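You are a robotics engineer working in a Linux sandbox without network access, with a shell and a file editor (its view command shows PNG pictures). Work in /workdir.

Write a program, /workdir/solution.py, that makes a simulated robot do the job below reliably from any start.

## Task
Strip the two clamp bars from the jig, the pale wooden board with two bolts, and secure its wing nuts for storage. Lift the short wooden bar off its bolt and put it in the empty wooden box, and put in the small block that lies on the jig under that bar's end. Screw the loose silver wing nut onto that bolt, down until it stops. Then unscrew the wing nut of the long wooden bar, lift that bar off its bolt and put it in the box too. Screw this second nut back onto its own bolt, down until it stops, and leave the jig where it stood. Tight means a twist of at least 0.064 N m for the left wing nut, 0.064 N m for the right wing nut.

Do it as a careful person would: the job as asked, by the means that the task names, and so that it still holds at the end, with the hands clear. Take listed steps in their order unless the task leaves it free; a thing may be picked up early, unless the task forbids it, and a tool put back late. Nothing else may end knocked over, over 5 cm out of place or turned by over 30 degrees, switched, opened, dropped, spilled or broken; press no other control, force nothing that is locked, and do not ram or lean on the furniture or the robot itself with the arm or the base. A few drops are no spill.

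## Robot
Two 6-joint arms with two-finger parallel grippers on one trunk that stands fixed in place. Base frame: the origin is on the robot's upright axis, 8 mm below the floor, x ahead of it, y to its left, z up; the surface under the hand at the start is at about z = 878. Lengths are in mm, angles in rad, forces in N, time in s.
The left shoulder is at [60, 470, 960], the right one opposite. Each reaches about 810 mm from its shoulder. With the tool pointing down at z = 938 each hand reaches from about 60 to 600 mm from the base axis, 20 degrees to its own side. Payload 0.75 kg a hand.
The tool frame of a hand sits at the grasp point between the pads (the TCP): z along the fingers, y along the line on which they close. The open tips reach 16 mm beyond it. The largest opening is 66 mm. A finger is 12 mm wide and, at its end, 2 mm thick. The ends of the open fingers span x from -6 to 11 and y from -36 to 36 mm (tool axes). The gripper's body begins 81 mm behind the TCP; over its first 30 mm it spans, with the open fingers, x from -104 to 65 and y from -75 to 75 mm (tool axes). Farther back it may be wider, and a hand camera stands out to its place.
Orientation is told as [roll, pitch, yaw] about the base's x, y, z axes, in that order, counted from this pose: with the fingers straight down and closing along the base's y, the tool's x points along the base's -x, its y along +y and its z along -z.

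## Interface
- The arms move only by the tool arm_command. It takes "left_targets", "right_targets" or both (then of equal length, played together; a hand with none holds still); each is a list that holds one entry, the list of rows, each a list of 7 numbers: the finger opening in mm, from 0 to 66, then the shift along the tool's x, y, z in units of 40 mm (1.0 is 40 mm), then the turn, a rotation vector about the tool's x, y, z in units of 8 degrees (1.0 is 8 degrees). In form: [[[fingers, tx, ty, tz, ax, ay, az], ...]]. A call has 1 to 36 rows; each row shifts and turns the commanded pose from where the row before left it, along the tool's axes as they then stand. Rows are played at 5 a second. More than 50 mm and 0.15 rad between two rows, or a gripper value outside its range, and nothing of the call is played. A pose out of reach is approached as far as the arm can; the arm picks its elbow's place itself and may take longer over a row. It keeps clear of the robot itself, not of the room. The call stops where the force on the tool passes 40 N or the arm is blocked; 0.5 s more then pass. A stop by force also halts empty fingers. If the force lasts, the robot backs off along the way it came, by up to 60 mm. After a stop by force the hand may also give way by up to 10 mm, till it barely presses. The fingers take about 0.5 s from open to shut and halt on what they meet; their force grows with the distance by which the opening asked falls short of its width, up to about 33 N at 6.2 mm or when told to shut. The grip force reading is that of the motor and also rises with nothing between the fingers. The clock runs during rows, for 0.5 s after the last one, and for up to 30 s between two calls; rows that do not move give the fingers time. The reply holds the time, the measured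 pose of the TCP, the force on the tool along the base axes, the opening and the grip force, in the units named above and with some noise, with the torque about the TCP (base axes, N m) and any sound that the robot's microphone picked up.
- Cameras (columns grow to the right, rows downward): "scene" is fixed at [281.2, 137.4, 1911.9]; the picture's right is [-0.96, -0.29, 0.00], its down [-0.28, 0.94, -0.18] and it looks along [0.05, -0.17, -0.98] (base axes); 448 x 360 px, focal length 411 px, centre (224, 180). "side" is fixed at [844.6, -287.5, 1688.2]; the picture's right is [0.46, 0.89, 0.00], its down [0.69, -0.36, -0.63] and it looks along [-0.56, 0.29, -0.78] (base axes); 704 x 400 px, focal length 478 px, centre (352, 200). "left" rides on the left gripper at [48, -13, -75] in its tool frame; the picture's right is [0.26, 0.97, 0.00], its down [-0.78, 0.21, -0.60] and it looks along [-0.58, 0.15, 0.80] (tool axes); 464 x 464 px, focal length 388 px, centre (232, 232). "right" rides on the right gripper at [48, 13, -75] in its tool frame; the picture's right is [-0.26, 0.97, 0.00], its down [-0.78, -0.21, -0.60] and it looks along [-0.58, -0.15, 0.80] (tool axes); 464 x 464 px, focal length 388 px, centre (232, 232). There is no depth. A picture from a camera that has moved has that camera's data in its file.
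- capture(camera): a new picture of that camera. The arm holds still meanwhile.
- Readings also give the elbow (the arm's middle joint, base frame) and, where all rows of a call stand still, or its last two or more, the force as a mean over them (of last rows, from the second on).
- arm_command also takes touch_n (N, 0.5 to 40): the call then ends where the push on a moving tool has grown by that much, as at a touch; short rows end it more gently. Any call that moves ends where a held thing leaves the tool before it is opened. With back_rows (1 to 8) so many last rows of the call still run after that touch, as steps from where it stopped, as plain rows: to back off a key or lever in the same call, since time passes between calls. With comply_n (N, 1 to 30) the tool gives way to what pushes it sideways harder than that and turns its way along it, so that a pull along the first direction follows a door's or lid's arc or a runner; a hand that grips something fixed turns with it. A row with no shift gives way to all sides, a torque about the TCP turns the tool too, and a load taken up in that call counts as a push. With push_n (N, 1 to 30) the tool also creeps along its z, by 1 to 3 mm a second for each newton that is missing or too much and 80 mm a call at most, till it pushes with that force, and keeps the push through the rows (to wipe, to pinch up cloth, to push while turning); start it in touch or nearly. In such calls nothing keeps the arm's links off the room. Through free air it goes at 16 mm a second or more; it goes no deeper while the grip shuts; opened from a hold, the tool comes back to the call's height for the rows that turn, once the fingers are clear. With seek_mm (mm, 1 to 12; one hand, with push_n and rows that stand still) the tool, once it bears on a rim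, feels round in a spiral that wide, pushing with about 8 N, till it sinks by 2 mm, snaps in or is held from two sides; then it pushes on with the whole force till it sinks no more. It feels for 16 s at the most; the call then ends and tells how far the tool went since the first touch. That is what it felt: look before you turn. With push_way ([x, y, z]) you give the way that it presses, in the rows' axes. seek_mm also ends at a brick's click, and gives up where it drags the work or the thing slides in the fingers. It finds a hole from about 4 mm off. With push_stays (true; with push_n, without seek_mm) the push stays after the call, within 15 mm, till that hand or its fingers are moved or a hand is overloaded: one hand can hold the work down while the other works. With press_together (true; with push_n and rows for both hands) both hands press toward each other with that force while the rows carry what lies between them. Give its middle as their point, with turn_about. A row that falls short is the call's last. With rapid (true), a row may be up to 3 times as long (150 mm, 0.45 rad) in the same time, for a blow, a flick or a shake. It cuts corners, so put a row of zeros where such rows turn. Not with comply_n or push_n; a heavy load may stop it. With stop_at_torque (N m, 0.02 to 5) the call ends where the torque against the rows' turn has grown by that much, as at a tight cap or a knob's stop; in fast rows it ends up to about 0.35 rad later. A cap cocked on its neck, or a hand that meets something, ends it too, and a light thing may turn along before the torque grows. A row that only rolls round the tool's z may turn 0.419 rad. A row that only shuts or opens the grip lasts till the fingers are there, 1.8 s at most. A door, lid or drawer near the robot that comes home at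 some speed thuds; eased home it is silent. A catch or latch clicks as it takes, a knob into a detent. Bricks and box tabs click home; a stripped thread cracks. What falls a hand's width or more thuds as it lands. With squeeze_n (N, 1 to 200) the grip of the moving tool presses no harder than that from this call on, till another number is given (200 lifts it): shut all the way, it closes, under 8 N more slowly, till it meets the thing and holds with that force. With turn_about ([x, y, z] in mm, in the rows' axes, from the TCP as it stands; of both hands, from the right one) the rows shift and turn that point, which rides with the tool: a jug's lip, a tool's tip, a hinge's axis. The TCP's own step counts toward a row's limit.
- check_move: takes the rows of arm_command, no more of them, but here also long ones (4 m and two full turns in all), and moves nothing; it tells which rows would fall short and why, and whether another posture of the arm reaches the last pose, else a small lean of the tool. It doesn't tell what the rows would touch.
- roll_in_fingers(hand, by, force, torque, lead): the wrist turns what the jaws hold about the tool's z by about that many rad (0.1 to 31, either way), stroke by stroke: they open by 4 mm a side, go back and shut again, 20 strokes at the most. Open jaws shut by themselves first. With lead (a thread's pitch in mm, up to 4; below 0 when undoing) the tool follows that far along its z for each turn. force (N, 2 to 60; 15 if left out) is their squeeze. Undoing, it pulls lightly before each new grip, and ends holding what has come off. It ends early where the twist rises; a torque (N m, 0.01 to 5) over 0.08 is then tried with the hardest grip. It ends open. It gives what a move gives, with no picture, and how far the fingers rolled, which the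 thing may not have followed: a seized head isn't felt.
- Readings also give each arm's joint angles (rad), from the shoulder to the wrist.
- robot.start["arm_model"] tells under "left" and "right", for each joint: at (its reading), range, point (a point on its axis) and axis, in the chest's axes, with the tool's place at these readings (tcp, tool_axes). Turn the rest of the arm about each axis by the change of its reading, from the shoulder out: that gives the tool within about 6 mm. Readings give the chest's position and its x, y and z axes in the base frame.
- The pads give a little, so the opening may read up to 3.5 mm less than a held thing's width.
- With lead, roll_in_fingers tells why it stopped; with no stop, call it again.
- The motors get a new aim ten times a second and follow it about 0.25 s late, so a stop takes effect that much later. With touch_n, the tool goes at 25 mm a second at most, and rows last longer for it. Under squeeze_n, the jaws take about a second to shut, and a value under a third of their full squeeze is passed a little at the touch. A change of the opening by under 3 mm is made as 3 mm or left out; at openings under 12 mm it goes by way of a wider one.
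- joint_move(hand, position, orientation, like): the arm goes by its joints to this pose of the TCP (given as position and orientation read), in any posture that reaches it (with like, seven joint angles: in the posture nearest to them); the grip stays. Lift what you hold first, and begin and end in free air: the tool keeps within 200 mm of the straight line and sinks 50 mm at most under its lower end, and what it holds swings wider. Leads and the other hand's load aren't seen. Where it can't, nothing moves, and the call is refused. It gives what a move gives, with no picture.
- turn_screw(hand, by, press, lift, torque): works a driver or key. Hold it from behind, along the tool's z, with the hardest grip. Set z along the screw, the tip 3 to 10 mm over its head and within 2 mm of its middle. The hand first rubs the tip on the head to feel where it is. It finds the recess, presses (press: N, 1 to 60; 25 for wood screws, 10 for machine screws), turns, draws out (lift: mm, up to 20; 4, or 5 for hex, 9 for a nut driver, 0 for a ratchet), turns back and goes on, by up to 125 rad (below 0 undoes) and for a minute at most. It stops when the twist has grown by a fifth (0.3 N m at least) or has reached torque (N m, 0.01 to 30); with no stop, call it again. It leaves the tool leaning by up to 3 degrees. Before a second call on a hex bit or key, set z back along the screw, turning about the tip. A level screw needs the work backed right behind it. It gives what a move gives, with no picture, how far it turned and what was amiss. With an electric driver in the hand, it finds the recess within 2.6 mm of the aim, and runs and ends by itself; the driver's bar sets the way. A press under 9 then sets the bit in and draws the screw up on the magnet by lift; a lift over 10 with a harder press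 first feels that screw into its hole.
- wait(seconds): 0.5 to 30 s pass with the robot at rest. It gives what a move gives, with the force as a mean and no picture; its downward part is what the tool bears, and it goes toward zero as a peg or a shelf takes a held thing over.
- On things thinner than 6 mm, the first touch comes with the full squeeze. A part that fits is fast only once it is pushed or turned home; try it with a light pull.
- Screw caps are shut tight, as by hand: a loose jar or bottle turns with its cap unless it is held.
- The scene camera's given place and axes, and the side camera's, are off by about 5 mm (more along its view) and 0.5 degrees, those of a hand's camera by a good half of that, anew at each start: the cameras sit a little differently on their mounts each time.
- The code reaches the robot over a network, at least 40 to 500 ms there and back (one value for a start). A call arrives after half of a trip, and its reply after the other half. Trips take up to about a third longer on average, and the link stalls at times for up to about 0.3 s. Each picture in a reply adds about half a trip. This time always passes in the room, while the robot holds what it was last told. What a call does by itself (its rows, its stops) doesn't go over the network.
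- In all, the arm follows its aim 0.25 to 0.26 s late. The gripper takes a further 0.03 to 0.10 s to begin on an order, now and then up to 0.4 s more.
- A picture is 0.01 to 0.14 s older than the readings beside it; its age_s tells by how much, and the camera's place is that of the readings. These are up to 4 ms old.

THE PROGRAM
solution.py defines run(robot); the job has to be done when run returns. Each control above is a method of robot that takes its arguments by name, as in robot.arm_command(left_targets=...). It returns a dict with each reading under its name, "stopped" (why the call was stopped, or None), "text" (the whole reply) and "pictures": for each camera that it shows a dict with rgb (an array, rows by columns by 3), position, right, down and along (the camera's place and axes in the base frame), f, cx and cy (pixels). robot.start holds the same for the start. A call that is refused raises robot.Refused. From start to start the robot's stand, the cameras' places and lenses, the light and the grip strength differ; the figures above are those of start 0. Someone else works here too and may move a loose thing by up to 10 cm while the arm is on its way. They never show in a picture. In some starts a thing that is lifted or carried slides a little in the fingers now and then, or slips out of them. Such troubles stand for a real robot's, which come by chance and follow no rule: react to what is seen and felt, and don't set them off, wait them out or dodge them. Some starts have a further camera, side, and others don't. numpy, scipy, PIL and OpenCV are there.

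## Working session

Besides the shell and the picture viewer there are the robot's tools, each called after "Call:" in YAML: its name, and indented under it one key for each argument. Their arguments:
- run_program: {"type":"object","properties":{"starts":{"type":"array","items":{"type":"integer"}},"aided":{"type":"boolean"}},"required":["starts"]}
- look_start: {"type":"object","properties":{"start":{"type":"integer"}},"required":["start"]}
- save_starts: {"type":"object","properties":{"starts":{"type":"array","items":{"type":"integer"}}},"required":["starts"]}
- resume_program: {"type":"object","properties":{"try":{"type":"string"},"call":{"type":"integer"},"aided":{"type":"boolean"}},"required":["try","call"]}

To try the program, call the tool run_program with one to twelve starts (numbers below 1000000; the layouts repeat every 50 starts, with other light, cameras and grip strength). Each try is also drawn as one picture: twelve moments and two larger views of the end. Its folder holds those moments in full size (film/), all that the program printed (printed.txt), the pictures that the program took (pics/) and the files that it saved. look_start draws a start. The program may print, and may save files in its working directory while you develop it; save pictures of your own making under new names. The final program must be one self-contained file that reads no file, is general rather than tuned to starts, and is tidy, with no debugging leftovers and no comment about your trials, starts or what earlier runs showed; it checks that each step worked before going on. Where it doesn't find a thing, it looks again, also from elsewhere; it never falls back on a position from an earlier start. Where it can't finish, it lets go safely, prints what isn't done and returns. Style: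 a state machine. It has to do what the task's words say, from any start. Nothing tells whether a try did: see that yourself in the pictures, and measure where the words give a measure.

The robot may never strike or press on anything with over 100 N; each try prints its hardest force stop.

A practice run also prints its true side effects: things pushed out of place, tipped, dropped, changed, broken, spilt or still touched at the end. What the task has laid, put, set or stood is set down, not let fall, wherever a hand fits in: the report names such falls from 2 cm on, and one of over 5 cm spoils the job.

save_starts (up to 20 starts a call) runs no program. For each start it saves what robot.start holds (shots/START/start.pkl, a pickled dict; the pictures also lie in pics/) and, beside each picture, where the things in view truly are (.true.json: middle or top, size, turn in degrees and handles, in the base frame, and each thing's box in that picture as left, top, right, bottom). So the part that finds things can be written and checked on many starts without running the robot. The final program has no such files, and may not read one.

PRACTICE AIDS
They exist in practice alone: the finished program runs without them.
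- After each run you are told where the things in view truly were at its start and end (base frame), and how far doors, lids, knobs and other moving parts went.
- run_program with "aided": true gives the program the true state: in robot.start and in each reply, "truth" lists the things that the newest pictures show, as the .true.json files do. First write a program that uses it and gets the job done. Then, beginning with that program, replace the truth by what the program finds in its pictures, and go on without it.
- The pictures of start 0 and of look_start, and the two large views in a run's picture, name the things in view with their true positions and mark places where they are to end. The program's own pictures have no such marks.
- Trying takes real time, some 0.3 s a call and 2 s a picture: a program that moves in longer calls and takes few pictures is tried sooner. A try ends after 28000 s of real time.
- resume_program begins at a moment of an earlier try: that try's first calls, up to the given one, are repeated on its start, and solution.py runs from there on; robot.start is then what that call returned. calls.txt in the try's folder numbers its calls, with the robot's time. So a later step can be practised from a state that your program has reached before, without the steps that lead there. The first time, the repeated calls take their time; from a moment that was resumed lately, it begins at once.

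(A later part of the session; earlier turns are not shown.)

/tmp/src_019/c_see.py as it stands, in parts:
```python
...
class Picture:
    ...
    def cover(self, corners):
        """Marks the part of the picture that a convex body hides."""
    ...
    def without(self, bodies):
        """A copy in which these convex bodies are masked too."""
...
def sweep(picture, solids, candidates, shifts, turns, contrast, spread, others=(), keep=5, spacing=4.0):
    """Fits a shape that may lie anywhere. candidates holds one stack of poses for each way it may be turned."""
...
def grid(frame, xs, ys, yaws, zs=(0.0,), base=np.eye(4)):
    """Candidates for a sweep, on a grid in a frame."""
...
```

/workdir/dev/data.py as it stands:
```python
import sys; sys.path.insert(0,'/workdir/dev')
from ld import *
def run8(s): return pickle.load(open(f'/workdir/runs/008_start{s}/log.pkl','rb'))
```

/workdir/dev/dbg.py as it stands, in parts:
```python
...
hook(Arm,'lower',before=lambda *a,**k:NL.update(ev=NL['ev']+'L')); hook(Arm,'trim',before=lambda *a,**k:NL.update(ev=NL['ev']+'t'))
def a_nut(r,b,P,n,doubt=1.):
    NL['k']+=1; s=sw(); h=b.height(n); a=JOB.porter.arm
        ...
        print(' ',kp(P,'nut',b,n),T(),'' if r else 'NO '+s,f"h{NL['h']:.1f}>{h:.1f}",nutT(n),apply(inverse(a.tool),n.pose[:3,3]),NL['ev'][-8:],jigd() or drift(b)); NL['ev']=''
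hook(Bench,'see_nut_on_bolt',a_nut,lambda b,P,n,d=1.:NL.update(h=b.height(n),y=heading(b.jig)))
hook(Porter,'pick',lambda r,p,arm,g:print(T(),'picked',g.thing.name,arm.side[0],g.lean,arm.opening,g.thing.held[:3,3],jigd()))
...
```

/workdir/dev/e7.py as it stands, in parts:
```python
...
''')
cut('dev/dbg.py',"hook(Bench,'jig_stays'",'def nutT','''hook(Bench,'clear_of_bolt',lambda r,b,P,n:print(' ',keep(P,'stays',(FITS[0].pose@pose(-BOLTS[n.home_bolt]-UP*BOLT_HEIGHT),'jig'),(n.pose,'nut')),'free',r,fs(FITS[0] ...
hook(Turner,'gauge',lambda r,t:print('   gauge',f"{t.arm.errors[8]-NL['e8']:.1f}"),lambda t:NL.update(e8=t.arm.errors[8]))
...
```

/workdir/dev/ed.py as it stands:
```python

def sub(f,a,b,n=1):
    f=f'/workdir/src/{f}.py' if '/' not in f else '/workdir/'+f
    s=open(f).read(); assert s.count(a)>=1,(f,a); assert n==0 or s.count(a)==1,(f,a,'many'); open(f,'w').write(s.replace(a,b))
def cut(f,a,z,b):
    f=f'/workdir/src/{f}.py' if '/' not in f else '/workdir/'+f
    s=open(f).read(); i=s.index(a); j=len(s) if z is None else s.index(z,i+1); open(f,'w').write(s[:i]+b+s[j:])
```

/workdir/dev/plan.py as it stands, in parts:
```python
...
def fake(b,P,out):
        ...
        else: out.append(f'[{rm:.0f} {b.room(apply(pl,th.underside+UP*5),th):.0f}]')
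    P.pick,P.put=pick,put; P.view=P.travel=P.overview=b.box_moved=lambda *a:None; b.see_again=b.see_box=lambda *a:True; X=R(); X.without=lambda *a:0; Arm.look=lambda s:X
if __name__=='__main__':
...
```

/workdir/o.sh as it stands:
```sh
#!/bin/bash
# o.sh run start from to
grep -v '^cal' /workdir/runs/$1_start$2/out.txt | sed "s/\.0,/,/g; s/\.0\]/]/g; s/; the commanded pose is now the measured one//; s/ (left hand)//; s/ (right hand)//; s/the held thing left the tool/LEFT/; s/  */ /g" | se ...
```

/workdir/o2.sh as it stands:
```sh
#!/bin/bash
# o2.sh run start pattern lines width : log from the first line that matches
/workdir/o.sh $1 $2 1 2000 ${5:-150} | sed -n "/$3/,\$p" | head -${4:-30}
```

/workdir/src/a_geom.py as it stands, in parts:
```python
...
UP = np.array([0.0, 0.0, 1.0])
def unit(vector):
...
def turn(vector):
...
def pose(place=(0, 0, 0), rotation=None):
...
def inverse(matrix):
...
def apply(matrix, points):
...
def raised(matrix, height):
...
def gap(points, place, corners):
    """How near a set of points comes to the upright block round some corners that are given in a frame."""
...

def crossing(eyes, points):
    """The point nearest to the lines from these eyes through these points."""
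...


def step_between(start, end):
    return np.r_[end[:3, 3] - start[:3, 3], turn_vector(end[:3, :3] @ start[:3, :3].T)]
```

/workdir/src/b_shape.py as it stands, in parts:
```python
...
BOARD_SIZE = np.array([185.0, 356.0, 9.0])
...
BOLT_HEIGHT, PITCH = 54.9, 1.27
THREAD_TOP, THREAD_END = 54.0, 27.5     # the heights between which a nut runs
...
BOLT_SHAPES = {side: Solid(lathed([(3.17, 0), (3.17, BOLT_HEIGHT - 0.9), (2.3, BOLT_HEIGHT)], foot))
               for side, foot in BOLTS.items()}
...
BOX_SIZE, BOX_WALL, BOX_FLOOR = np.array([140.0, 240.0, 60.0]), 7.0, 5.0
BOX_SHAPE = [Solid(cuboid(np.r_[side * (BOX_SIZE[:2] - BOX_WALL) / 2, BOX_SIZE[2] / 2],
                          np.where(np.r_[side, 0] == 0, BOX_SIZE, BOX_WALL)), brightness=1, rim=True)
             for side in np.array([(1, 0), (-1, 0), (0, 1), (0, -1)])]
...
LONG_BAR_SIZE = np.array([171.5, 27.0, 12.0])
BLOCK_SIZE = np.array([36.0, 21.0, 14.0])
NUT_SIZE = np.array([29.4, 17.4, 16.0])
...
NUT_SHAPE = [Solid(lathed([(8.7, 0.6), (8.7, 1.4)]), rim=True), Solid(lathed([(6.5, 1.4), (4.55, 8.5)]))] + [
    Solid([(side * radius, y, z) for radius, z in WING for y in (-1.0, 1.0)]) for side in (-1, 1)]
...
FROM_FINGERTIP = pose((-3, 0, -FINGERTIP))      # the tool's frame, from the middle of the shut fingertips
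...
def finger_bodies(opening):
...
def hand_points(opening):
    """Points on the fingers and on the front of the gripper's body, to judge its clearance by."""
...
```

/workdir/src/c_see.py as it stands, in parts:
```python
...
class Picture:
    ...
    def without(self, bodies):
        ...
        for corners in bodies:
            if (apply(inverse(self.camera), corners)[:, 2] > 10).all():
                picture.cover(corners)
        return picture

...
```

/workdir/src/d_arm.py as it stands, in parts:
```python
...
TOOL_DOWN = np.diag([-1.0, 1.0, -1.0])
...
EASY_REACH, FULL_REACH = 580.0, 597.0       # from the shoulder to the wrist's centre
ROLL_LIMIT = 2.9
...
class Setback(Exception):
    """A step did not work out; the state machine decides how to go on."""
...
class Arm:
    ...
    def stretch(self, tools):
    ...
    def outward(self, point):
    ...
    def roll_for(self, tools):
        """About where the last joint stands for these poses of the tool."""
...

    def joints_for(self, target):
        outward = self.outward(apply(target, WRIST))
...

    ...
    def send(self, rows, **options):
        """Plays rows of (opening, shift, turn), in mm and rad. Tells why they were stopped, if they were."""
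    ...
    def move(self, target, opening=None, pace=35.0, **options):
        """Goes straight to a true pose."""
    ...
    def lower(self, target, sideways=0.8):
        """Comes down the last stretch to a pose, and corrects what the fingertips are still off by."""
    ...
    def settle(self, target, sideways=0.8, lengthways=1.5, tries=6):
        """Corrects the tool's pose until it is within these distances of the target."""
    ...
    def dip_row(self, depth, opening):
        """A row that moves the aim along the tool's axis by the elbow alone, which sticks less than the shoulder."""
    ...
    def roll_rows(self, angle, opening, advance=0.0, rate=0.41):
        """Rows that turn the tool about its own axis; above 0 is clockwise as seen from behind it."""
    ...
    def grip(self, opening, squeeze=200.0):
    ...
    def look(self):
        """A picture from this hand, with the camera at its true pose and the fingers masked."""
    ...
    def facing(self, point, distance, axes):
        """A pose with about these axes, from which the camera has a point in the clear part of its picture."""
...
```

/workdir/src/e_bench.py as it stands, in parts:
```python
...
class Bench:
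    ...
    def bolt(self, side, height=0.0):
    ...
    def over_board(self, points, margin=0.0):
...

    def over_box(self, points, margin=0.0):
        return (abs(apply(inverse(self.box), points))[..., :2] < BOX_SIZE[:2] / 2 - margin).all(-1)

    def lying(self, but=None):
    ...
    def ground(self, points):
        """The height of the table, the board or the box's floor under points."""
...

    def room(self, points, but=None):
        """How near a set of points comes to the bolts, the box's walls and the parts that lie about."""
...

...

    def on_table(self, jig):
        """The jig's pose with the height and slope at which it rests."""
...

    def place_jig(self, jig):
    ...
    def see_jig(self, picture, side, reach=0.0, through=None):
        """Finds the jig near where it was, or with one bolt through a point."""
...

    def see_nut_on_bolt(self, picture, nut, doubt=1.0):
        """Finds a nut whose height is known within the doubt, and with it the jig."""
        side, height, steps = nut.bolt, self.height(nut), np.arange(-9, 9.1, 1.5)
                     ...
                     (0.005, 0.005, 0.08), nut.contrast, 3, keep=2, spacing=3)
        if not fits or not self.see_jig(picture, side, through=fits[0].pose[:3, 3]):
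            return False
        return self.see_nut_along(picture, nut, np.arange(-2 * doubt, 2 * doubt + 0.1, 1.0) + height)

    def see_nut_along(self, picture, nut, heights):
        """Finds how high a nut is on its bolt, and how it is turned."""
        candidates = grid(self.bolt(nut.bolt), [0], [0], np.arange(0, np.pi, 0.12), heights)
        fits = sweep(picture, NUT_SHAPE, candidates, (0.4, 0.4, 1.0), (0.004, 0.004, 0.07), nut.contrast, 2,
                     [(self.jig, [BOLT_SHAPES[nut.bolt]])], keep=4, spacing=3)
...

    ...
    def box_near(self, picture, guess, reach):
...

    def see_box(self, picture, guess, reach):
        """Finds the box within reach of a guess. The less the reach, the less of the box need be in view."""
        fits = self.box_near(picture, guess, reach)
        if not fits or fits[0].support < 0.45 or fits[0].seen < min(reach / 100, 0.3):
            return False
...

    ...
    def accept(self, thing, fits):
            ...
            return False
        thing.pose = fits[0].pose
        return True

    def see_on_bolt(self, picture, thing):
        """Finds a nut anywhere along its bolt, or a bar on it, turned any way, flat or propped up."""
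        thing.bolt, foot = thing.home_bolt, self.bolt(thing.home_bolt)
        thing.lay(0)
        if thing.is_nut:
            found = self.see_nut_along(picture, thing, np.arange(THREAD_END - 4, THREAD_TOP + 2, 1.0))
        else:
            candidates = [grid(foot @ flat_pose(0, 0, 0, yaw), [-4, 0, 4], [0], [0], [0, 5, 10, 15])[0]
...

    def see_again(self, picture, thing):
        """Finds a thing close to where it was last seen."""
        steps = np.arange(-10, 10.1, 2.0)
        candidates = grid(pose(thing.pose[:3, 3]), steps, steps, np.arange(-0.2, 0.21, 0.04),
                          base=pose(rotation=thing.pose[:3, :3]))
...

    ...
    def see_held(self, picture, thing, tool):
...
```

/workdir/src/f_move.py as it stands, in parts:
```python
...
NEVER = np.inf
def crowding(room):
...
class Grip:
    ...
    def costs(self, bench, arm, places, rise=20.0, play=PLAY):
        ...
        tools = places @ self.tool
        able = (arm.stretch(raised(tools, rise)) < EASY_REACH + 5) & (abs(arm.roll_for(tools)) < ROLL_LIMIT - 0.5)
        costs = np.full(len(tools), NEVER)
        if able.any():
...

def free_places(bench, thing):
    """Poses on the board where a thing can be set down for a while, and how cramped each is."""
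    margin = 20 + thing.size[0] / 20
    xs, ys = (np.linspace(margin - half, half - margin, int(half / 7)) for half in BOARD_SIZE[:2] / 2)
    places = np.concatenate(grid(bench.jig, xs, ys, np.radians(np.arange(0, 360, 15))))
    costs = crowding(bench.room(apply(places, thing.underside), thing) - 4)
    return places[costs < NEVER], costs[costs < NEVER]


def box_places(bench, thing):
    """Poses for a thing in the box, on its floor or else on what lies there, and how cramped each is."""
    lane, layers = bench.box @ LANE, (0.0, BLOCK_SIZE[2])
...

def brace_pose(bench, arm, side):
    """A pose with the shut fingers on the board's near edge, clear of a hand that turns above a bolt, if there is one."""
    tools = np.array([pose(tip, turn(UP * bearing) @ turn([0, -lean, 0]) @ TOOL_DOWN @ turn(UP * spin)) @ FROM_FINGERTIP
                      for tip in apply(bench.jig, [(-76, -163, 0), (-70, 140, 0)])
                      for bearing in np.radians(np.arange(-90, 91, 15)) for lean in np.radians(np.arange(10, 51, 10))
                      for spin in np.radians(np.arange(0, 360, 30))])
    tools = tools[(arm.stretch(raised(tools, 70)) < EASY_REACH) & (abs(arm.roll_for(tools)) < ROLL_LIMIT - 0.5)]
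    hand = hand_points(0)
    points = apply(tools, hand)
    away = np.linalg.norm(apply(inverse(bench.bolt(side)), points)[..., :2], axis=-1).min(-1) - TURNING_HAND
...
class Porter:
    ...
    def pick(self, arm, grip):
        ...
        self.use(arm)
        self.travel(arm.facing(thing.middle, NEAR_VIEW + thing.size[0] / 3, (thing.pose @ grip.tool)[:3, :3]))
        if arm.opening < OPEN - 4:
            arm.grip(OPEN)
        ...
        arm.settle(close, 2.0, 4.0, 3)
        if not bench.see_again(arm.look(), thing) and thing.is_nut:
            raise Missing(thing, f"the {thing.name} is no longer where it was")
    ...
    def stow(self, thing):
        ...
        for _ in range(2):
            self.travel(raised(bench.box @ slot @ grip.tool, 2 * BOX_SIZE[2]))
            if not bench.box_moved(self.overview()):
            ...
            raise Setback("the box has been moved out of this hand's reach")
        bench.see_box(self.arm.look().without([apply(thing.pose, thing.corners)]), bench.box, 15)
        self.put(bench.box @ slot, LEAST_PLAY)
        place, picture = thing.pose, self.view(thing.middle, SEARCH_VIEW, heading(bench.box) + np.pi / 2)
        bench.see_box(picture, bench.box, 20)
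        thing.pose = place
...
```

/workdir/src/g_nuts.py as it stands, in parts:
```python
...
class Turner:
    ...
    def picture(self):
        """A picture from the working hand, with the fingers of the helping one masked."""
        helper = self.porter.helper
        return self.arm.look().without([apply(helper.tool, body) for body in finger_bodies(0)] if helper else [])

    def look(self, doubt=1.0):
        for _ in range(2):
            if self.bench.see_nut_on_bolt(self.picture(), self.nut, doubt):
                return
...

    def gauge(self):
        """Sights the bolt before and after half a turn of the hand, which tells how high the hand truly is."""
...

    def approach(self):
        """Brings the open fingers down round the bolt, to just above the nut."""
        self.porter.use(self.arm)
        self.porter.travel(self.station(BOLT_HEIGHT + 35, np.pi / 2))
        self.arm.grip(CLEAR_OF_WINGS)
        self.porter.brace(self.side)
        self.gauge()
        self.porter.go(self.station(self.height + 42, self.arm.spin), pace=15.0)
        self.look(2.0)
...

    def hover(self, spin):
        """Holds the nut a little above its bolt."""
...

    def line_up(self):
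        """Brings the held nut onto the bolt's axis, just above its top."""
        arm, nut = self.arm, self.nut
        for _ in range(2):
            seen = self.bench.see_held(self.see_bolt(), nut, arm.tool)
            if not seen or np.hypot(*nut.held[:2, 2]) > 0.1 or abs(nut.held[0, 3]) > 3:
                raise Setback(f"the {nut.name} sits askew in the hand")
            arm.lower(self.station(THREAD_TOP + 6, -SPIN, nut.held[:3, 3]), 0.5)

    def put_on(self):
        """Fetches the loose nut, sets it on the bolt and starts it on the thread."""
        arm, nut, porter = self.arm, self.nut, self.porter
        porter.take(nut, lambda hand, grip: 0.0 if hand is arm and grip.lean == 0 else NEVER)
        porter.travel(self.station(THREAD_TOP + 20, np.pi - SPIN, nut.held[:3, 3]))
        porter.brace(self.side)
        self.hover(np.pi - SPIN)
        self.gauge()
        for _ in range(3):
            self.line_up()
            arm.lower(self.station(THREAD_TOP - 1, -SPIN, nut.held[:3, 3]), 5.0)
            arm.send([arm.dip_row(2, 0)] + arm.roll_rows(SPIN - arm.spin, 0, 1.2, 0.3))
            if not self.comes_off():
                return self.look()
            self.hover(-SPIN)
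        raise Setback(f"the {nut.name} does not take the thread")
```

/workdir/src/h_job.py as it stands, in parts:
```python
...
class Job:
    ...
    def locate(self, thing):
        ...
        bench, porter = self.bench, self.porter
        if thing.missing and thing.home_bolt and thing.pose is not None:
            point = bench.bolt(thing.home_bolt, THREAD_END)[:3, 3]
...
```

```bash
cd /workdir && cp -r src src_029 && ./o2.sh 029 23 'gauge' 200 130 | grep -n -E "gauge|setback|on_bolt|jig NO" | head -30; cat dev/vw.py dev/eng.py
```

```text
1: gauge 0.1
35: gauge -6.0
40:setback while trying to unscrew the long bar's nut: the left wing nut is not where it should be on its bolt
45: 63 on_bolt left wing nut NO m0.15 s0.29 v1.00 e-4,-1,0 t5
62:setback while trying to unscrew the long bar's nut: the left wing nut is nowhere to be seen
82:setback while trying to unscrew the long bar's nut: the left wing nut is nowhere to be seen
103:setback while trying to unscrew the long bar's nut: the left wing nut is nowhere to be seen
125:setback while trying to unscrew the long bar's nut: the left wing nut is nowhere to be seen
146:setback while trying to unscrew the long bar's nut: the left wing nut is nowhere to be seen
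166:setback while trying to unscrew the long bar's nut: the left wing nut is nowhere to be seen
186:setback while trying to unscrew the long bar's nut: the left wing nut is nowhere to be seen
from eng import *
def logs(run,s): return pickle.load(open(glob.glob(f'/workdir/runs/{run}_start{s}/log.pkl')[0],'rb'))
def topic(x):
    rgb=x['rgb'] if 'rgb' in x else cv2.imdecode(x['png'],1)
    P=Picture(dict(rgb=rgb,f=x['f'],cx=rgb.shape[1]/2,cy=rgb.shape[0]/2,right=[1,0,0],down=[0,1,0],along=[0,0,1],position=[0,0,0])); P.camera=x['camera']; P.covered=x['covered'] if 'covered' in x else cv2.imdecode(x['cov'],0); return P
slab=lambda s:slab_faces(s)[0][1]
SH=dict(nut1=NUT_FACES[1][1],short1=slab_faces(SHORT_BAR_SIZE)[1][1],long1=slab_faces(LONG_BAR_SIZE)[1][1],block1=slab_faces(BLOCK_SIZE)[1][1],jig=JIG_SHAPE,nut=NUT_SHAPE+[NUT_BORE],box=BOX_SHAPE,short=slab(SHORT_BAR_SIZE),long=slab(LONG_BAR_SIZE),block=slab(BLOCK_SIZE))
if __name__=='__main__':
    ims=[]; cols=int(sys.argv[1]); sc=float(sys.argv[2])
    for a in sys.argv[3:]:
        run,s,sel=a.split(':'); L=logs(run,s)
        for i in (range(len(L)) if sel=='' else eval(f'list(np.r_[{sel.replace("~",":")}])')):
            x=L[i]; im=show(topic(x),[(T,SH[k]) for T,k in x['items']],text=f'{s}:{i%len(L)} {x["tag"]}'); im=cv2.copyMakeBorder(im,0,464,0,464,0); ims.append(im[:464,:464])
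    mont(ims,'/tmp/a.png',cols,sc)
import glob
for _f in ('a_geom','b_shape','c_see'): exec(open(f'/workdir/src/{_f}.py').read())
import sys,pickle,time; sys.path.insert(0,'/workdir/dev')
from data import *
from vis0 import truth,start
from kin import rpy2R,Kin,IDX
def nominal(side):
    s=1 if side=='right' else -1
    M=np.array([[-.2565*s,.9665,0],[-.7757,-.205*s,-.5968],[-.577,-.1535*s,.802]]).T
    U,_,V=np.linalg.svd(M); return pose([48,13.*s,-75],U@V)
_m,_cams=pickle.load(open('/workdir/dev/fingers.pkl','rb'))
def mount(s,side):
    c=_cams[f'{s}{side}']; return nudged(nominal(side),c)
def toolpose(st,side): return pose(st[side+'_position'],rpy2R(st[side+'_orientation']))
def fingers(w):
    out=[]
    for s in(-1,1):
        out.append(np.array([[x,s*(w/2+y),z] for x,y,z in [(-2.7,-1,17),(9,-1,17),(9,3.4,17),(-28,5.5,-55),(24,5.5,-55),(24,34,-55),(-28,34,-55)]]))
        out.append(np.array([[x,s*(w/2+y),z] for x,y,z in [(14,10,-8),(28,4,-40),(30,40,-30),(0,40,-30)]]))
    return out
def handpic(p,s):
    side=p['cam']; T=toolpose(p['state'],side); P=Picture(p); P.camera=T@mount(s,side); P.tool=T; P.side=side; P.q=np.array(p['state'][side+'_joint angles'])[IDX]; P.s=s
    for f in fingers(p['state'][side+'_opening']): P.cover(apply(T,f))
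    return P
def jigtruth(T):
    J=T['small parts jig']; d=np.array(T['kit box']['centre'])-J['centre']; yaw=np.arctan2(d[1],d[0])-np.arctan2(-330.06,23.41)
    R=Rot.from_euler('xyz',[0,np.radians(-4.6),yaw]).as_matrix()
    return pose(np.array(J['centre'])-R@[0,0,18.],R)
def armdoubt(P,obj,shift=6,ang=.04):
    piv=apply(P.tool,[0,0,-60]); D=np.zeros((6,6)); D[:3,:3]=np.eye(3)*shift
    for i,e in enumerate(np.eye(3)*ang): D[:3,3+i]=np.cross(e,obj[:3,3]-piv); D[3:,3+i]=e
    return D
def show(P,items,sc=1,gamma=.7,crop=None,text=None):
    im=(255*(P.rgb[...,::-1]/255.)**gamma).astype(np.uint8).copy(); 
    e=cv2.morphologyEx(P.covered,cv2.MORPH_GRADIENT,np.ones((2,2),np.uint8))>0; im[e]=(255,80,0)
    im=cv2.resize(im,None,fx=sc,fy=sc,interpolation=cv2.INTER_CUBIC)
    for it in items:
        T,solids=it[:2]; eye=apply(inverse(T),P.camera[:3,3]); o=Outline(solids,eye,4/sc*np.linalg.norm(eye)/P.focus)
        for u in P.project(apply(T,o.points)):
            if abs(u).max()<2000: cv2.circle(im,tuple((((u+.5)*sc-.5)*16).astype(int)),12,it[2] if len(it)>2 else (0,255,0),-1,cv2.LINE_AA,4)
    if crop is not None:
        c,r=crop; u=(P.project(c)*sc).astype(int); r=int(r*sc); im=cv2.copyMakeBorder(im,r,r,r,r,0); u=np.clip(u,0,P.size*sc-1).astype(int); im=im[u[1]:u[1]+2*r,u[0]:u[0]+2*r].copy()
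    if text: cv2.putText(im,text,(3,12),0,.45,(0,255,255),1)
    return im
```

```bash
cd /workdir/dev && cat > /tmp/e.py <<'EOF'
from ed import *
# 1 gauge away
cut('a_geom','def crossing','def step_between','')
cut('g_nuts','    def gauge','    def approach','')
sub('g_nuts','''        self.porter.travel(self.station(BOLT_HEIGHT + 35, np.pi / 2))
        self.arm.grip(CLEAR_OF_WINGS)
        self.porter.brace(self.side)
        self.gauge()
        self.porter.go(self.station(self.height + 42, self.arm.spin), pace=15.0)''','''        self.porter.travel(self.station(BOLT_HEIGHT + 35, 0.0))
        self.arm.grip(CLEAR_OF_WINGS)
        self.porter.brace(self.side)
        self.porter.go(self.station(self.height + 42, 0.0), pace=15.0)''')
cut('g_nuts','    def hover',None,'''    def line_up(self):
        """Brings the held nut onto the bolt's axis, just above its top."""
        arm, nut = self.arm, self.nut
        above = self.station(THREAD_TOP + 15, -SPIN, nut.held[:3, 3])
        arm.move(above, pace=10.0)
        arm.settle(above, 2.0, 4.0, 3)
        for _ in range(2):
            seen = self.bench.see_held(self.see_bolt(), nut, arm.tool)
            if not seen or np.hypot(*nut.held[:2, 2]) > 0.1 or (abs(nut.held[:2, 3]) > (3, 1)).any():
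                raise Setback(f"the {nut.name} sits askew in the hand")
            arm.lower(self.station(THREAD_TOP + 6, -SPIN, nut.held[:3, 3]), 0.5)

    def put_on(self):
        """Fetches the loose nut, sets it on the bolt and starts it on the thread."""
        arm, nut, porter = self.arm, self.nut, self.porter
        porter.take(nut, lambda hand, grip: 0.0 if hand is arm and grip.lean == 0 else NEVER)
        porter.travel(self.station(THREAD_TOP + 20, -SPIN, nut.held[:3, 3]))
        porter.brace(self.side)
        for _ in range(3):
            self.line_up()
            arm.lower(self.station(THREAD_TOP - 1, -SPIN, nut.held[:3, 3]), 5.0)
            arm.send([arm.dip_row(2, 0)] + arm.roll_rows(SPIN - arm.spin, 0, 1.2, 0.3))
            if not self.comes_off():
                return self.look()
        raise Setback(f"the {nut.name} does not take the thread")
''')
sub('dev/dbg.py',[l for l in open('/workdir/dev/dbg.py') if "'gauge'" in l][0],'')
# 2 mask the helper
sub('g_nuts','''        """A picture from the working hand, with the fingers of the helping one masked."""
        helper = self.porter.helper
        return self.arm.look().without([apply(helper.tool, body) for body in finger_bodies(0)] if helper else [])''','''        """A picture from the working hand, with the helping one masked."""
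        helper, hand = self.porter.helper, np.vstack([hand_points(0), hand_points(0) - UP * 60])
        return self.arm.look().without([apply(helper.tool, hand)] if helper else [])''')
sub('c_see','''            if (apply(inverse(self.camera), corners)[:, 2] > 10).all():
                picture.cover(corners)''','''            ahead = corners[apply(inverse(self.camera), corners)[:, 2] > 10]
            if len(ahead) > 2:
                picture.cover(ahead)''')
sub('e_bench','''    def see_nut_on_bolt(self, picture, nut, doubt=1.0):
        """Finds a nut whose height is known within the doubt, and with it the jig."""''','''    def see_nut_on_bolt(self, picture, nut, doubt=1.0, braced=False):
        """Finds a nut whose height is known within the doubt, and with it the jig, which cannot turn if braced."""''')
sub('e_bench','''        if not fits or not self.see_jig(picture, side, through=fits[0].pose[:3, 3]):
            return False
''','''        if not fits:
            return False
        if not self.see_jig(picture, side, through=fits[0].pose[:3, 3]):
            if not braced or fits[0].merit < 0.3:
                return False
            self.place_jig(self.jig @ pose(apply(inverse(self.bolt(side)), fits[0].pose[:3, 3]) * (1, 1, 0)))
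''')
sub('g_nuts','''see_nut_on_bolt(self.picture(), self.nut, doubt):''','''see_nut_on_bolt(self.picture(), self.nut, doubt, bool(self.porter.helper)):''')
sub('dev/dbg.py','def a_nut(r,b,P,n,doubt=1.):','def a_nut(r,b,P,n,*x):')
sub('dev/dbg.py','lambda b,P,n,d=1.:','lambda b,P,n,*x:')
# 6 locate
sub('e_bench','''    def see_nut_along(self, picture, nut, heights):
        """Finds how high a nut is on its bolt, and how it is turned."""
        candidates = grid(self.bolt(nut.bolt), [0], [0], np.arange(0, np.pi, 0.12), heights)
        fits = sweep(picture, NUT_SHAPE, candidates, (0.4, 0.4, 1.0), (0.004, 0.004, 0.07), nut.contrast, 2,''','''    def see_nut_along(self, picture, nut, heights, steps=(0.0,)):
        """Finds how high a nut is on its bolt, and how it is turned. The bolt may be off by any of the steps."""
        candidates = grid(self.bolt(nut.bolt), steps, steps, np.arange(0, np.pi, 0.12), heights)
        fits = sweep(picture, NUT_SHAPE, candidates, (0.4, 0.4, 1.0), (0.004, 0.004, 0.07), nut.contrast, 2,''')
sub('e_bench','''            found = self.see_nut_along(picture, thing, np.arange(THREAD_END - 4, THREAD_TOP + 2, 1.0))
''','''            heights = np.arange(THREAD_END - 4, THREAD_TOP + 2, 1.0)
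            found = any(self.see_nut_along(picture, thing, heights, steps) for steps in ([0], np.arange(-5, 5.1, 1.0)))
''')
sub('h_job','if thing.missing and thing.home_bolt and thing.pose is not None:','if thing.missing and thing.home_bolt:')
# 8 reach
sub('d_arm','''    def joints_for(self, target):''','''    def reaches(self, tools, rise):
        """Whether the arm takes these poses with ease, and can rise from them."""
        inward = -(tools[..., :3, 2] * self.outward(tools[..., :3, 3])).sum(-1)
        return ((self.stretch(raised(tools, rise)) < EASY_REACH + 5) & (inward < 0.5)
                & (abs(self.roll_for(tools)) < ROLL_LIMIT - 0.5))

    def joints_for(self, target):''')
sub('f_move','''        able = (arm.stretch(raised(tools, rise)) < EASY_REACH + 5) & (abs(arm.roll_for(tools)) < ROLL_LIMIT - 0.5)
''','''        able = arm.reaches(tools, rise)
''')
# 3 table edge
sub('e_bench','''    def over_box(self, points, margin=0.0):''','''    def over_table(self, points, margin=0.0):
        """Whether points lie no nearer to the robot than the board did at first, for the table may end there."""
        return apply(inverse(self.home), points)[..., 0] > margin - BOARD_SIZE[0] / 2

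    def over_box(self, points, margin=0.0):''')
cut('f_move','def free_places','def box_places','''def free_places(bench, thing):
    """Poses on the board where a thing can be set down for a while, and how cramped each is."""
    margin = min(max(22, thing.size[0] / 2.5), 45)
    xs, ys = (np.linspace(margin - half, half - margin, int(half / 7)) for half in BOARD_SIZE[:2] / 2)
    places = np.concatenate(grid(bench.jig, xs, ys, np.radians(np.arange(0, 360, 15))))
    places = places[bench.over_table(places[:, :3, 3], margin - 20)]
    costs = crowding(bench.room(apply(places, thing.underside), thing) - 4)
    return places[costs < NEVER], costs[costs < NEVER]


''')
cut('f_move','def brace_pose','    hand = hand_points(0)','''def brace_pose(bench, arm, side):
    """A pose with the shut fingers on a near corner of the board, clear of a hand that turns above a bolt."""
    tips = apply(bench.jig, [(x, y, 0) for x in (-76, -64, -52) for y in (-163, 140)])
    tools = np.array([pose(tip, turn(UP * bearing) @ turn([0, -lean, 0]) @ TOOL_DOWN @ turn(UP * spin)) @ FROM_FINGERTIP
                      for tip in tips[np.argsort(~bench.over_table(tips, -12), kind="stable")[:2]]
                      for bearing in np.radians(np.arange(-90, 91, 15)) for lean in np.radians(np.arange(10, 51, 10))
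                      for spin in np.radians(np.arange(0, 360, 30))])
    tools = tools[arm.reaches(tools, 75)]
''')
# 5 pick
sub('e_bench','''    def see_again(self, picture, thing):
        """Finds a thing close to where it was last seen."""
        steps = np.arange(-10, 10.1, 2.0)
''','''    def see_again(self, picture, thing, reach=10):
        """Finds a thing close to where it was last seen."""
        steps = np.arange(-reach, reach + 0.1, 2.0)
''')
sub('e_bench','''        thing.pose = fits[0].pose
        return True
''','''        thing.pose = fits[0].pose
        if thing.bolt and not thing.is_nut:
            along = apply(inverse(thing.pose), self.bolt(thing.bolt)[:3, 3])[0]
            thing.pose = thing.pose @ pose((along - np.clip(along, -SLOT_PLAY, SLOT_PLAY), 0, 0))
        return True
''')
sub('b_shape','''BLOCK_SIZE =''','''SLOT_PLAY = 6.0         # how far from a bar's middle its bolt may be
BLOCK_SIZE =''')
sub('f_move','''        self.travel(arm.facing(thing.middle, NEAR_VIEW + thing.size[0] / 3, (thing.pose @ grip.tool)[:3, :3]))
''','''        axes = (thing.pose @ grip.tool)[:3, :3]
        self.travel(arm.facing(thing.middle + axes[:, 0] * thing.size[0] / 5, NEAR_VIEW + thing.size[0] / 3, axes))
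''')
sub('f_move','''        if not bench.see_again(arm.look(), thing) and thing.is_nut:''','''        if not bench.see_again(arm.look(), thing, 10 if thing.is_nut else 4) and thing.is_nut:''')
# 9 stow
sub('f_move','''grip.tool, 2 * BOX_SIZE[2]))''','''grip.tool, BOX_SIZE[2] + 15))''')
sub('f_move','''        bench.see_box(self.arm.look().without([apply(thing.pose, thing.corners)]), bench.box, 15)
''','')
sub('e_bench','''    def see_box(self, picture, guess, reach):
        """Finds the box within reach of a guess. The less the reach, the less of the box need be in view."""
        fits = self.box_near(picture, guess, reach)
        if not fits or fits[0].support < 0.45 or fits[0].seen < min(reach / 100, 0.3):''','''    def see_box(self, picture, guess, reach, support=0.45):
        """Finds the box within reach of a guess. The less the reach, the less of the box need be in view."""
        fits = self.box_near(picture, guess, reach)
        if not fits or fits[0].support < support or fits[0].seen < min(reach / 100, 0.3):''')
sub('f_move','bench.see_box(picture, bench.box, 20)','bench.see_box(picture, bench.box, 20, support=0.6)')
EOF
python /tmp/e.py 2>&1 | tail -3 || true; cp /tmp/e.py ./_e.py; python _e.py; rm _e.py; cd ..; grep -n "resting" src/*.py; cat runs/029_start15/out.txt | sed -n 1,60p | cut -c1-140
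```

```text
  File "/tmp/e.py", line 1, in <module>
    from ed import *
ModuleNotFoundError: No module named 'ed'
src/e_bench.py:85:    def resting(self, places, yaw):
src/e_bench.py:243:            fits = sweep(picture, solids, [self.resting(places, yaw) for yaw in yaws], (2.5, 2.5, 1.5),
src/h_job.py:93:        bench.block.pose = bench.resting(ends[[np.argmax(ends[:, 2] - bench.ground(ends))]], 0.0)[0]
cal 0 right True [-0.2 -0.1  0.   0.7 -0.4 -1.2] [-0.  -4.5 -2.8]
cal 1 right True [-0.3 -0.1  0.1  0.8 -0.6 -1.4] [-0.9 -4.8 -2.1]
  2 box  m0.70 s0.92 v1.00 ; m0.54 s0.81 v1.00 ; m0.49 s0.73 v1.00 [ 0.6  0.6 -0.8]
cal 3 left True [-0.5  0.1 -0.   0.6 -0.1  3.5] [ 1.6 -3.7  0.3]
cal 4 left True [0.2 0.  0.  0.3 0.  4.1] [ 4.6 -2.2  0.1]
  5 on_bolt long bar  m0.50 s0.70 v0.87 e7,-3,1 t5
  6 on_bolt short bar  m0.63 s0.73 v1.00 e0,1,2 t11
== 15/36 real 45 cpu 9 stow short bar
  7 jig  m0.21 s0.76 v0.35 (1,1,-1.0 y-0) jig 0,0,0 y0 t5
  8 jig  m0.16 s0.79 v0.29 (-1,0,-0.3 y0) jig 0,0,0 y0 t5
30/67 dragged r r [-49. -20.] jig -36,-23,0 y-7 t5
  9 jig  m0.42 s0.93 v0.60 (-36,-24,-0.2 y-6) jig -36,-23,0 y-7 t5
  10 again short bar  m0.53 s0.85 v0.87 e1,1,-1 t11
  11 again short bar  m0.41 s0.92 v0.59 e2,0,-1 t11
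47/97 picked short bar l -35.0 26.6 [ 5.8  0.  19.9] jig -37,-23,0 y-7 t5
  12 held  m0.39 s0.81 v0.58 [ 6.1 -0.  20.3] -33 e2,0,-1 t4
57/110 released; fell 1.0 believed -0.4 e2,2,-1 t5 jig -37,-23,0 y-7 t5
  13 again short bar  m0.61 s0.88 v1.00 e1,-1,-1 t5
  14 again short bar  m0.47 s0.90 v0.75 e2,-2,-1 t5
69/132 picked short bar r -5.0 26.9 [ 0.5  0.  19.6] jig -37,-23,0 y-7 t5
  15 box  m0.06 s0.51 v0.19 [ 2.4 16.7  0.8]
  16 held  m0.36 s0.81 v0.56 [ 1.9  0.2 17.6] -5 e1,-0,1 t2
80/152 released; fell 1.0 believed 0.4 e2,-1,1 t0 jig -37,-23,0 y-7 t5
  17 box  m0.27 s0.62 v0.66 [ 1.6 -0.7 -0.5]
  18 again short bar  m0.62 s0.88 v1.00 e2,-0,-1 t0
== 84/156 real 163 cpu 18 stow block
  19 jig  m0.35 s0.95 v0.51 (-37,-23,-0.1 y-7) jig -37,-23,0 y-7 t5
  20 lying block  m0.64 s0.87 v1.00 ; m0.51 s0.63 v1.00 e2,-1,-1 t5
  21 again block  m0.69 s0.96 v1.00 e2,-1,-1 t5
  22 again block  m0.66 s0.84 v1.00 e1,-0,-1 t5
  23 again block  m0.56 s0.86 v1.00 e0,-1,-0 t5
102/187 picked block r -5.0 19.8 [ 1.   0.  17.9] jig -37,-23,0 y-7 t5
  24 box  m0.06 s0.58 v0.19 [ 2.5 -8.  -0.4]
  25 held  m0.34 s0.91 v0.55 [ 1.1  0.  17.2] -6 e1,0,0 t1
116/209 released; fell 0.0 believed 1.2 e1,-0,-0 t0 jig -37,-23,0 y-7 t5
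  26 box NO m0.14 s0.37 v0.40 
  27 again block  m0.69 s0.87 v1.00 e1,-0,-1 t0
== 120/217 real 221 cpu 26 screw_down right
  28 jig  m0.35 s0.97 v0.51 (-37,-23,-0.1 y-7) jig -37,-23,0 y-7 t5
  29 lying right wing nut NO m0.29 s0.44 v1.00 ; m0.31 s0.45 v1.00 
  30 lying right wing nut  m0.49 s0.82 v1.00 ; m0.35 s0.54 v1.00 e2,-1,-1 t0
  31 again right wing nut  m0.48 s0.81 v1.00 e1,-1,-0 t0
  32 again right wing nut  m0.45 s0.82 v1.00 e2,-1,0 t0
  33 again right wing nut  m0.43 s0.64 v1.00 e1,-1,0 t0
140/255 picked right wing nut r 0.0 28.2 [-0.4  0.  20.1] jig -37,-23,0 y-7 t5
146/268 brace ('left', array([ 2.8, -4.2, 16.7]), array([-69.5, 139.2,   1. ])) jig -37,-23,0 y-7 t5
  34 jig  m0.14 s0.93 v0.21 (-37,-23,-0.4 y-7) jig -37,-23,0 y-7 t5
  35 jig  m0.07 s0.68 v0.17 (-37,-23,-0.2 y-7) jig -37,-23,0 y-7 t5
   gauge 0.3
  36 jig  m0.07 s0.69 v0.18 (-37,-23,-0.2 y-7) jig -37,-23,0 y-7 t5
  37 held  m0.41 s0.73 v0.86 [-0.1  0.1 19.6] -0 e2,-1,1 t6
  38 jig  m0.05 s0.59 v0.16 ; m0.05 s0.59 v0.16 (-39,-24,-0.3 y-7) jig -38,-24,0 y-7 t5
  39 held  m0.41 s0.75 v0.86 [ 1.   0.2 21.5] 0 e1,-1,2 t5
  40 free False m0.07 s0.82 v0.12 5.0 nut 60.1 T56 r250 t5 jig -40,-24,3 y-8 t5
  ! 169 304.2 ['stopped in row 2 (right hand): the force on the tool passed its limit at 40 N (the readings are from after the stop); the co
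  41 173/310  h53.0>53.3 T53 r250 t5 [ 1.1  0.8 31.9] ttLttLLt jig -38,-26,0 y-8 t5
   rough stroke 177/316 53.3
  42 178/316  h53.3>53.5 T53 r250 t5 [-1.9 -1.2 10.1] L jig -38,-26,0 y-8 t5
   rough stroke 187/332 52.8
  43 188/332  h52.8>52.5 T52 r71 t5 [-0.7 -1.  27.6] L jig -37,-24,0 y-8 t5
```

```bash
cd /workdir/dev && cat > _e.py <<'EOF'
from ed import *
sub('f_move','''    tips = apply(bench.jig, [(x, y, 0) for x in (-76, -64, -52) for y in (-163, 140)])
''','''    edges = apply(bench.jig, [[(x, y, 0) for x in range(-76, -30, 6)] for y in (-163, 140)])
''')
sub('f_move','''for tip in tips[np.argsort(~bench.over_table(tips, -12), kind="stable")[:2]]''','''for tip in [edge[np.argmax(bench.over_table(edge, -12))] for edge in edges]''')
cut('e_bench','    def resting','    def on_table','''    def relief(self, points, but):
        """The height of whatever is uppermost under points, the bolts aside."""
        level = self.ground(points)
        for place, corners in self.bodies(but):
            local = apply(inverse(place), np.dstack([points[..., :2], level]))
            inside = (abs(local - corners.mean(0)) < np.ptp(corners, axis=0) / 2 + 1)[..., :2].all(-1)
            level = np.where(inside, np.maximum(level, apply(place, corners)[:, 2].max()), level)
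        return level

    def resting(self, thing, places, yaw):
        """The poses of a thing that lies at each of these places, propped up by whatever is under an end of it."""
        along = np.array([np.cos(yaw), np.sin(yaw), 0])
        levers = np.arange(1 if thing.is_nut else thing.size[0] / 2 - 3, 0, -8.0)
        ahead, behind = (self.relief(places[:, None] + way * levers[:, None] * along, thing) for way in (1, -1))
        slopes = (ahead[:, :, None] - behind[:, None]) / (levers[:, None] + levers)
        heights = (ahead[:, :, None] - slopes * levers[:, None]).reshape(len(places), -1)
        slopes = np.take_along_axis(slopes.reshape(heights.shape), heights.argmax(1)[:, None], 1)
        length = unit(along + slopes * UP)
        width = unit(np.cross(np.where(self.over_board(places)[:, None], self.jig[:3, 2], UP), length))
        poses = np.tile(np.eye(4), (len(places), 1, 1))
        poses[:, :3] = np.dstack([length, width, np.cross(length, width), np.c_[places[:, :2], heights.max(1)]])
        return poses

''')
cut('e_bench','    def room(self','    def relief','''    def bodies(self, but):
        """The frames and corners of the box's walls and of the parts that lie about."""
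        return ([(thing.pose, thing.corners) for thing in self.lying(but)]
                + [(self.box, wall.corners) for wall in BOX_SHAPE if self.box is not None])

    def room(self, points, but=None):
        """How near a set of points comes to the bolts, the box's walls and the parts that lie about."""
        bolts = [(self.jig, bolt.corners) for bolt in BOLT_SHAPES.values()]
        return np.min([gap(points, *body) for body in bolts + self.bodies(but)], axis=0)

''')
sub('h_job','bench.resting(ends[','bench.resting(bench.block, ends[')
sub('e_bench','''            fits = sweep(picture, solids, [self.resting(places, yaw) for yaw in yaws], (2.5, 2.5, 1.5),
                         (0.015, 0.015, min(0.1, 4 / size[0])), thing.contrast, 3, keep=8, spacing=3)''','''            fits = sweep(picture, solids, [self.resting(thing, places, yaw) for yaw in yaws], (2.5, 2.5, 1.5),
                         (0.015, 0.015, min(0.1, 4 / size[0])), thing.contrast, 3, keep=8, spacing=3)''')
EOF
python _e.py; rm _e.py; cd ..; (cd dev; time python plan.py $(seq 0 49) 2>&1 | cut -c1-200; python br.py)
```

```text
Traceback (most recent call last):
  File "/workdir/dev/plan.py", line 28, in <module>
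    else: P.stow(th)
          ~~~~~~^^^^
  File "<string>", line 321, in stow
TypeError: fake.<locals>.<lambda>() got an unexpected keyword argument 'support'
0 l- l a134 r21 l40 q-1.3 | 1 l- l a130 r23 l40 q-1.3 | 2 l- l a130 r23 l40 q-1.4 | 3 l- l a133 r21 l40 q-1.2 | 4 l- l a132 r21 l40 q-1.3 | 5 l- l a135 r20 l40 q-1.3 | 6 l- l a131 r21 l40 q-1.3 | 7 l- l a135 r20 l40 q-1.3 | 8 l- l a135 r19 l40 q-1.3 | 9 l- l a130 r22 l40 q-1.4 | 10 l- l a131 r21 l40 q-1.4 | 11 r+ l a132 r21 l40 q-1.3 | 12 l- l a132 r21 l40 q-1.3 | 13 l- l a134 r20 l40 q-1.2 | 14 l- l a133 r21 l40 q-1.4 | 15 r+ l a135 r23 l40 q1.1 | 16 r+ l a135 r19 l40 q-1.4 | 17 l- l a129 r25 l40 q-1.3 | 18 r+ l a135 r19 l40 q-1.3 | 19 r+ l a133 r21 l40 q-1.3 | 20 l- l a135 r19 l40 q-1.4 | 21 l- l a131 r21 l40 q-1.3 | 22 l- l a131 r21 l40 q-1.3 | 23 r+ l a130 r29 l40 q2.0 | 24 l- l a127 r22 l30 q-2.3 | 25 r+ l a134 r21 l40 q-1.3 | 26 r+ l a135 r20 l40 q-1.3 | 27 l- l a134 r21 l40 q-1.2 | 28 l- l a131 r21 l40 q-1.3 | 29 l- l a134 r21 l40 q-1.3 | 30 l- l a129 r24 l40 q-1.2 | 31 l- l a131 r21 l40 q-1.2 | 32 l- l a135 r19 l40 q-1.3 | 33 l- l a132 r21 l40 q-1.3 | 34 l- l a131 r21 l40 q-1.3 | 35 r+ l a130 r21 l40 q2.0 | 36 l- l a135 r18 l40 q-1.3 | 37 r+ l a134 r21 l40 q-1.3 | 38 r+ l a134 r21 l40 q-1.3 | 39 r+ l a134 r21 l40 q-1.2 | 40 l- l a132 r21 l40 q-1.3 | 41 l- l a133 r21 l40 q-1.3 | 42 l- l a130 r23 l40 q-1.3 | 43 l- l a131 r21 l40 q-1.3 | 44 l- l a135 r20 l40 q-1.3 | 45 l- l a133 r21 l40 q-1.3 | 46 l- l a130 r23 l40 q-1.2 | 47 l- l a132 r21 l40 q-1.2 | 48 r+ l a135 r19 l40 q-1.3 | 49 r+ l a135 r20 l40 q-1.3 | 
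real	0m1.788s
user	0m1.777s
sys	0m0.119s
```

```bash
cd /workdir/dev && sed -i 's/b.see_again=b.see_box=lambda \*a:True/b.see_again=b.see_box=lambda *a,**k:True/' plan.py && nproc && (seq 0 49 | xargs -P 8 -n 1 python plan.py 2>&1 | sort -n | cut -c1-170)
```

```text
2
0 | l-15 (-51,-102,15) r20 [8 17] | r-10 [10 17] | r0 (-70,-156,90) l0 | (35,65,60) l0 (-48,-78,-90) r-15 [3 7] | l0
1 | l-15 (-51,-136,60) r-25 [6 17] | l-5 (-70,-117,60) r-25 [2 8] | l0 | (35,65,60) l-20 (-48,-111,15) r-40 [6 5] | l0
2 | l-15 (-51,-102,15) r-20 [6 17] | l-10 (-70,-156,90) r0 [10 18] | r0 (-70,-156,120) l0 | (35,65,45) l0 (-47,-66,-105) r-20 [2 7] | l0
3 | l-5 (-51,-102,-0) r-15 [6 17] | r0 [10 18] | l0 | (35,65,60) l0 (47,-122,-135) r-15 [3 7] | l0
4 | l-5 (-51,-102,-0) r15 [7 17] | r5 [10 17] | r0 (-70,-143,105) l0 | (35,65,45) l0 (-48,-66,-105) r-15 [3 7] | l0
5 | l-5 (-51,-102,-0) r-15 [6 17] | r0 [10 17] | r0 (-70,-117,75) l0 | (35,65,60) l0 (-48,-89,-90) r-10 [3 7] | l0
6 | l-5 (-51,-102,0) r-10 [10 17] | r0 [10 17] | r0 (-70,-143,105) l0 | (35,65,45) l0 (-47,-89,-90) r-10 [3 5] | l0
7 | l-15 (-51,-136,60) r-20 [6 17] | l-5 (-70,-143,135) r-15 [6 14] | l-5 (12,78,60) l0 | (24,65,75) l5 (-48,-55,-105) r-40 [6 7] | l0
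8 | l-15 (-51,-102,15) r20 [8 17] | r-10 [10 18] | r0 (-70,-143,90) l0 | (35,65,60) l0 (-48,-67,-105) r-20 [2 7] | l0
9 | l-15 (-51,-102,15) r20 [8 17] | l-10 (-70,-143,90) r0 [10 17] | r0 (-70,-143,105) l0 | (35,65,45) l0 (-47,-78,-105) r-20 [2 7] | l0
10 | l-20 (-51,-113,30) r-20 [6 17] | l-10 (-70,-156,90) r-10 [2 18] | r-10 (-70,-156,165) l0 | (35,65,60) l5 (-47,-55,-105) r-35 [6 7] | l0
11 | l-5 (-51,-91,0) r-5 [9 17] | r0 [10 17] | r0 | (35,65,45) l0 (-48,-89,-90) r0 [2 5] | l0
12 | l-5 (-51,-102,0) r15 [7 17] | r0 [10 18] | r0 (-70,-117,-120) l0 | (35,65,60) l0 (-48,-89,-90) r-10 [3 7] | l0
13 | l-15 (-51,-102,15) r-15 [6 17] | r0 [10 18] | r0 (-70,-143,90) l0 | (35,65,60) l0 (-47,-78,-90) r-15 [3 7] | l0
14 | l-20 (-42,-102,15) r30 [8 17] | l-10 (-59,-156,105) r5 [10 17] | r-5 (-59,-156,120) l0 | (35,65,60) l0 (-48,-78,-105) r-20 [2 7] | l0
15 | r-35 [3 11] | r0 [10 17] | r0 | (35,65,60) FAIL no hand can get hold of the long bar
16 | r10 [10 17] | r0 [10 17] | r0 | (35,65,45) l0 (-48,-66,0) r0 [2 5] | l0
17 | l-20 (-51,-113,30) r-25 [6 17] | l-5 (-70,-156,-15) r-10 [2 18] | l0 | (35,65,60) l5 (-48,-44,-120) r-40 [6 7] | l0
18 | r10 [10 17] | r0 [10 18] | r0 | (35,65,45) l0 (-47,-66,0) r0 [2 5] | l0
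19 | l-5 (-51,-91,-0) r-5 [9 17] | r0 [10 17] | r0 | (35,65,45) l0 (-48,-89,-90) r-5 [3 5] | l0
20 | l-20 (-51,-113,30) r-40 [3 16] | l-10 (-70,-156,90) r-25 [2 8] | l10 (24,78,-105) l0 | (24,65,75) FAIL no hand can get hold of the long bar
21 | l-15 (-51,-102,15) r15 [7 17] | r-10 [6 14] | r0 (-71,-143,90) l0 | (35,65,60) l0 (-48,-67,-105) r-20 [2 8] | l0
22 | l-15 (-51,-102,15) r20 [8 17] | l-5 (-71,-143,90) r0 [10 17] | r0 (-71,-143,90) l0 | (35,65,45) l0 (-48,-78,-105) r-20 [2 7] | l0
23 | l-25 (-17,-91,-15) r-25 [6 17] | r0 [10 17] | r0 | (35,65,60) l0 (-40,-66,-105) r-25 [6 7] | l0
24 | l-15 (-51,-102,15) r-20 [6 17] | r5 [10 17] | r0 (-70,-143,90) l0 | (35,65,60) l0 (-48,-66,-105) r-20 [2 7] | l0
25 | l-5 (-51,-91,0) r-5 [9 17] | r0 [10 18] | r0 | (35,65,45) l0 (-47,-78,-90) r-5 [3 5] | l0
26 | l-5 (-51,-91,-0) r-5 [9 17] | r0 [10 18] | r0 | (35,65,60) l0 (-48,-66,-105) r-5 [3 5] | l0
27 | l-5 (-51,-91,0) r-5 [9 17] | r0 [10 18] | r0 (-70,-117,-120) l0 | (35,65,45) l0 (48,-111,-120) r-10 [3 5] | l0
28 | l-15 (-51,-136,60) r-20 [6 17] | l-5 (-70,-143,105) r-20 [6 14] | l0 | (35,65,60) l5 (-47,-55,-105) r-40 [6 7] | l0
29 | l-5 (-51,-102,-0) r-10 [10 17] | r0 [10 18] | r0 (-70,-117,-120) l0 | (35,65,60) l0 (-48,-89,-90) r-10 [3 5] | l0
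30 | l-15 (-51,-136,60) r-20 [6 17] | l-5 (-70,-143,105) r-20 [6 14] | l0 | (35,65,60) l5 (-48,-44,-120) r-40 [6 7] | l0
31 | l-15 (-51,-102,15) r25 [9 17] | l-5 (-70,-156,75) r0 [10 18] | l0 | (35,65,60) l0 (-48,-78,-90) r-25 [6 7] | l0
32 | l-5 (-51,-102,0) r-5 [9 17] | r0 [10 17] | r0 (-70,-117,-120) l0 | (35,65,60) l0 (-47,-78,-90) r-10 [3 5] | l0
33 | l-15 (-51,-102,15) r15 [7 17] | r-5 [10 17] | r0 (-70,-130,75) l0 | (35,65,60) l5 (-47,-55,-105) r-20 [2 7] | l0
34 | l-15 (-51,-102,15) r20 [8 17] | l-5 (-70,-143,90) r0 [10 18] | r0 (-70,-143,90) l0 | (35,65,60) l0 (-48,-78,-90) r-20 [2 7] | l0
35 | l-25 (-51,-91,0) r-5 [9 17] | r15 [6 18] | r0 | (35,65,60) l0 (-40,-67,-105) r-20 [6 7] | l0
36 | l-15 (-51,-102,15) r25 [9 17] | r-20 [6 14] | r0 (-70,-156,90) l0 | (35,65,60) l0 (-47,-78,-90) r-20 [2 8] | l0
37 | l-5 (-51,-91,-0) r-5 [9 17] | r0 [10 18] | r0 | (35,65,45) l0 (-47,-89,-90) r-5 [3 5] | l0
38 | r10 [10 17] | r0 [10 18] | r0 | (35,65,45) l0 (-48,-66,-0) r-5 [3 5] | l0
39 | l-5 (-51,-91,0) r-5 [9 17] | r0 [10 18] | r0 | (35,65,45) l0 (-48,-78,-90) r-5 [3 5] | l0
40 | l-15 (-51,-102,15) r25 [9 17] | l-5 (-70,-156,75) r-5 [10 17] | r-5 (-70,-156,75) l0 | (35,65,60) l5 (-48,-55,-105) r-30 [6 7] | l0
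41 | l-5 (-51,-102,-0) r-10 [10 17] | r0 [10 17] | r0 (-71,-117,-120) l0 | (35,65,60) l0 (-48,-89,-90) r-10 [3 5] | l0
42 | l-15 (-51,-102,15) r30 [8 17] | l-5 (-70,-156,-30) r-5 [10 18] | l0 | (35,65,60) l0 (-47,-67,-105) r-30 [6 7] | l0
43 | l-15 (-51,-102,15) r20 [8 17] | l-5 (-70,-156,75) r0 [10 17] | r0 (-70,-156,75) l0 | (35,65,60) l0 (-48,-78,-105) r-20 [2 7] | l0
44 | l-5 (-51,-102,-0) r15 [7 17] | r0 [10 17] | r0 (-70,-117,75) l0 | (35,65,60) l0 (-48,-89,-90) r-10 [3 7] | l0
45 | l-5 (-51,-102,-0) r-10 [10 17] | r0 [10 17] | r0 (-70,-117,-120) l0 | (35,65,60) l0 (-48,-89,-90) r-10 [3 5] | l0
46 | l-20 (-51,-113,30) r-25 [6 17] | l-5 (-70,-143,-60) r-15 [6 14] | l0 | (35,65,60) l5 (-48,-44,-120) r-40 [6 7] | l0
47 | l-15 (-51,-102,15) r20 [8 17] | l-5 (-70,-143,90) r0 [10 17] | r0 (-70,-143,90) l0 | (35,65,60) l0 (-48,-78,-90) r-20 [2 7] | l0
48 | l-5 (-51,-91,0) r-5 [9 17] | r0 [10 18] | r0 | (35,65,60) l0 (-48,-78,-90) r-5 [3 5] | l0
49 | l-5 (-51,-102,-0) r-5 [9 17] | r0 [10 17] | r0 | (35,65,60) l0 (-47,-89,-90) r-5 [3 5] | l0
```

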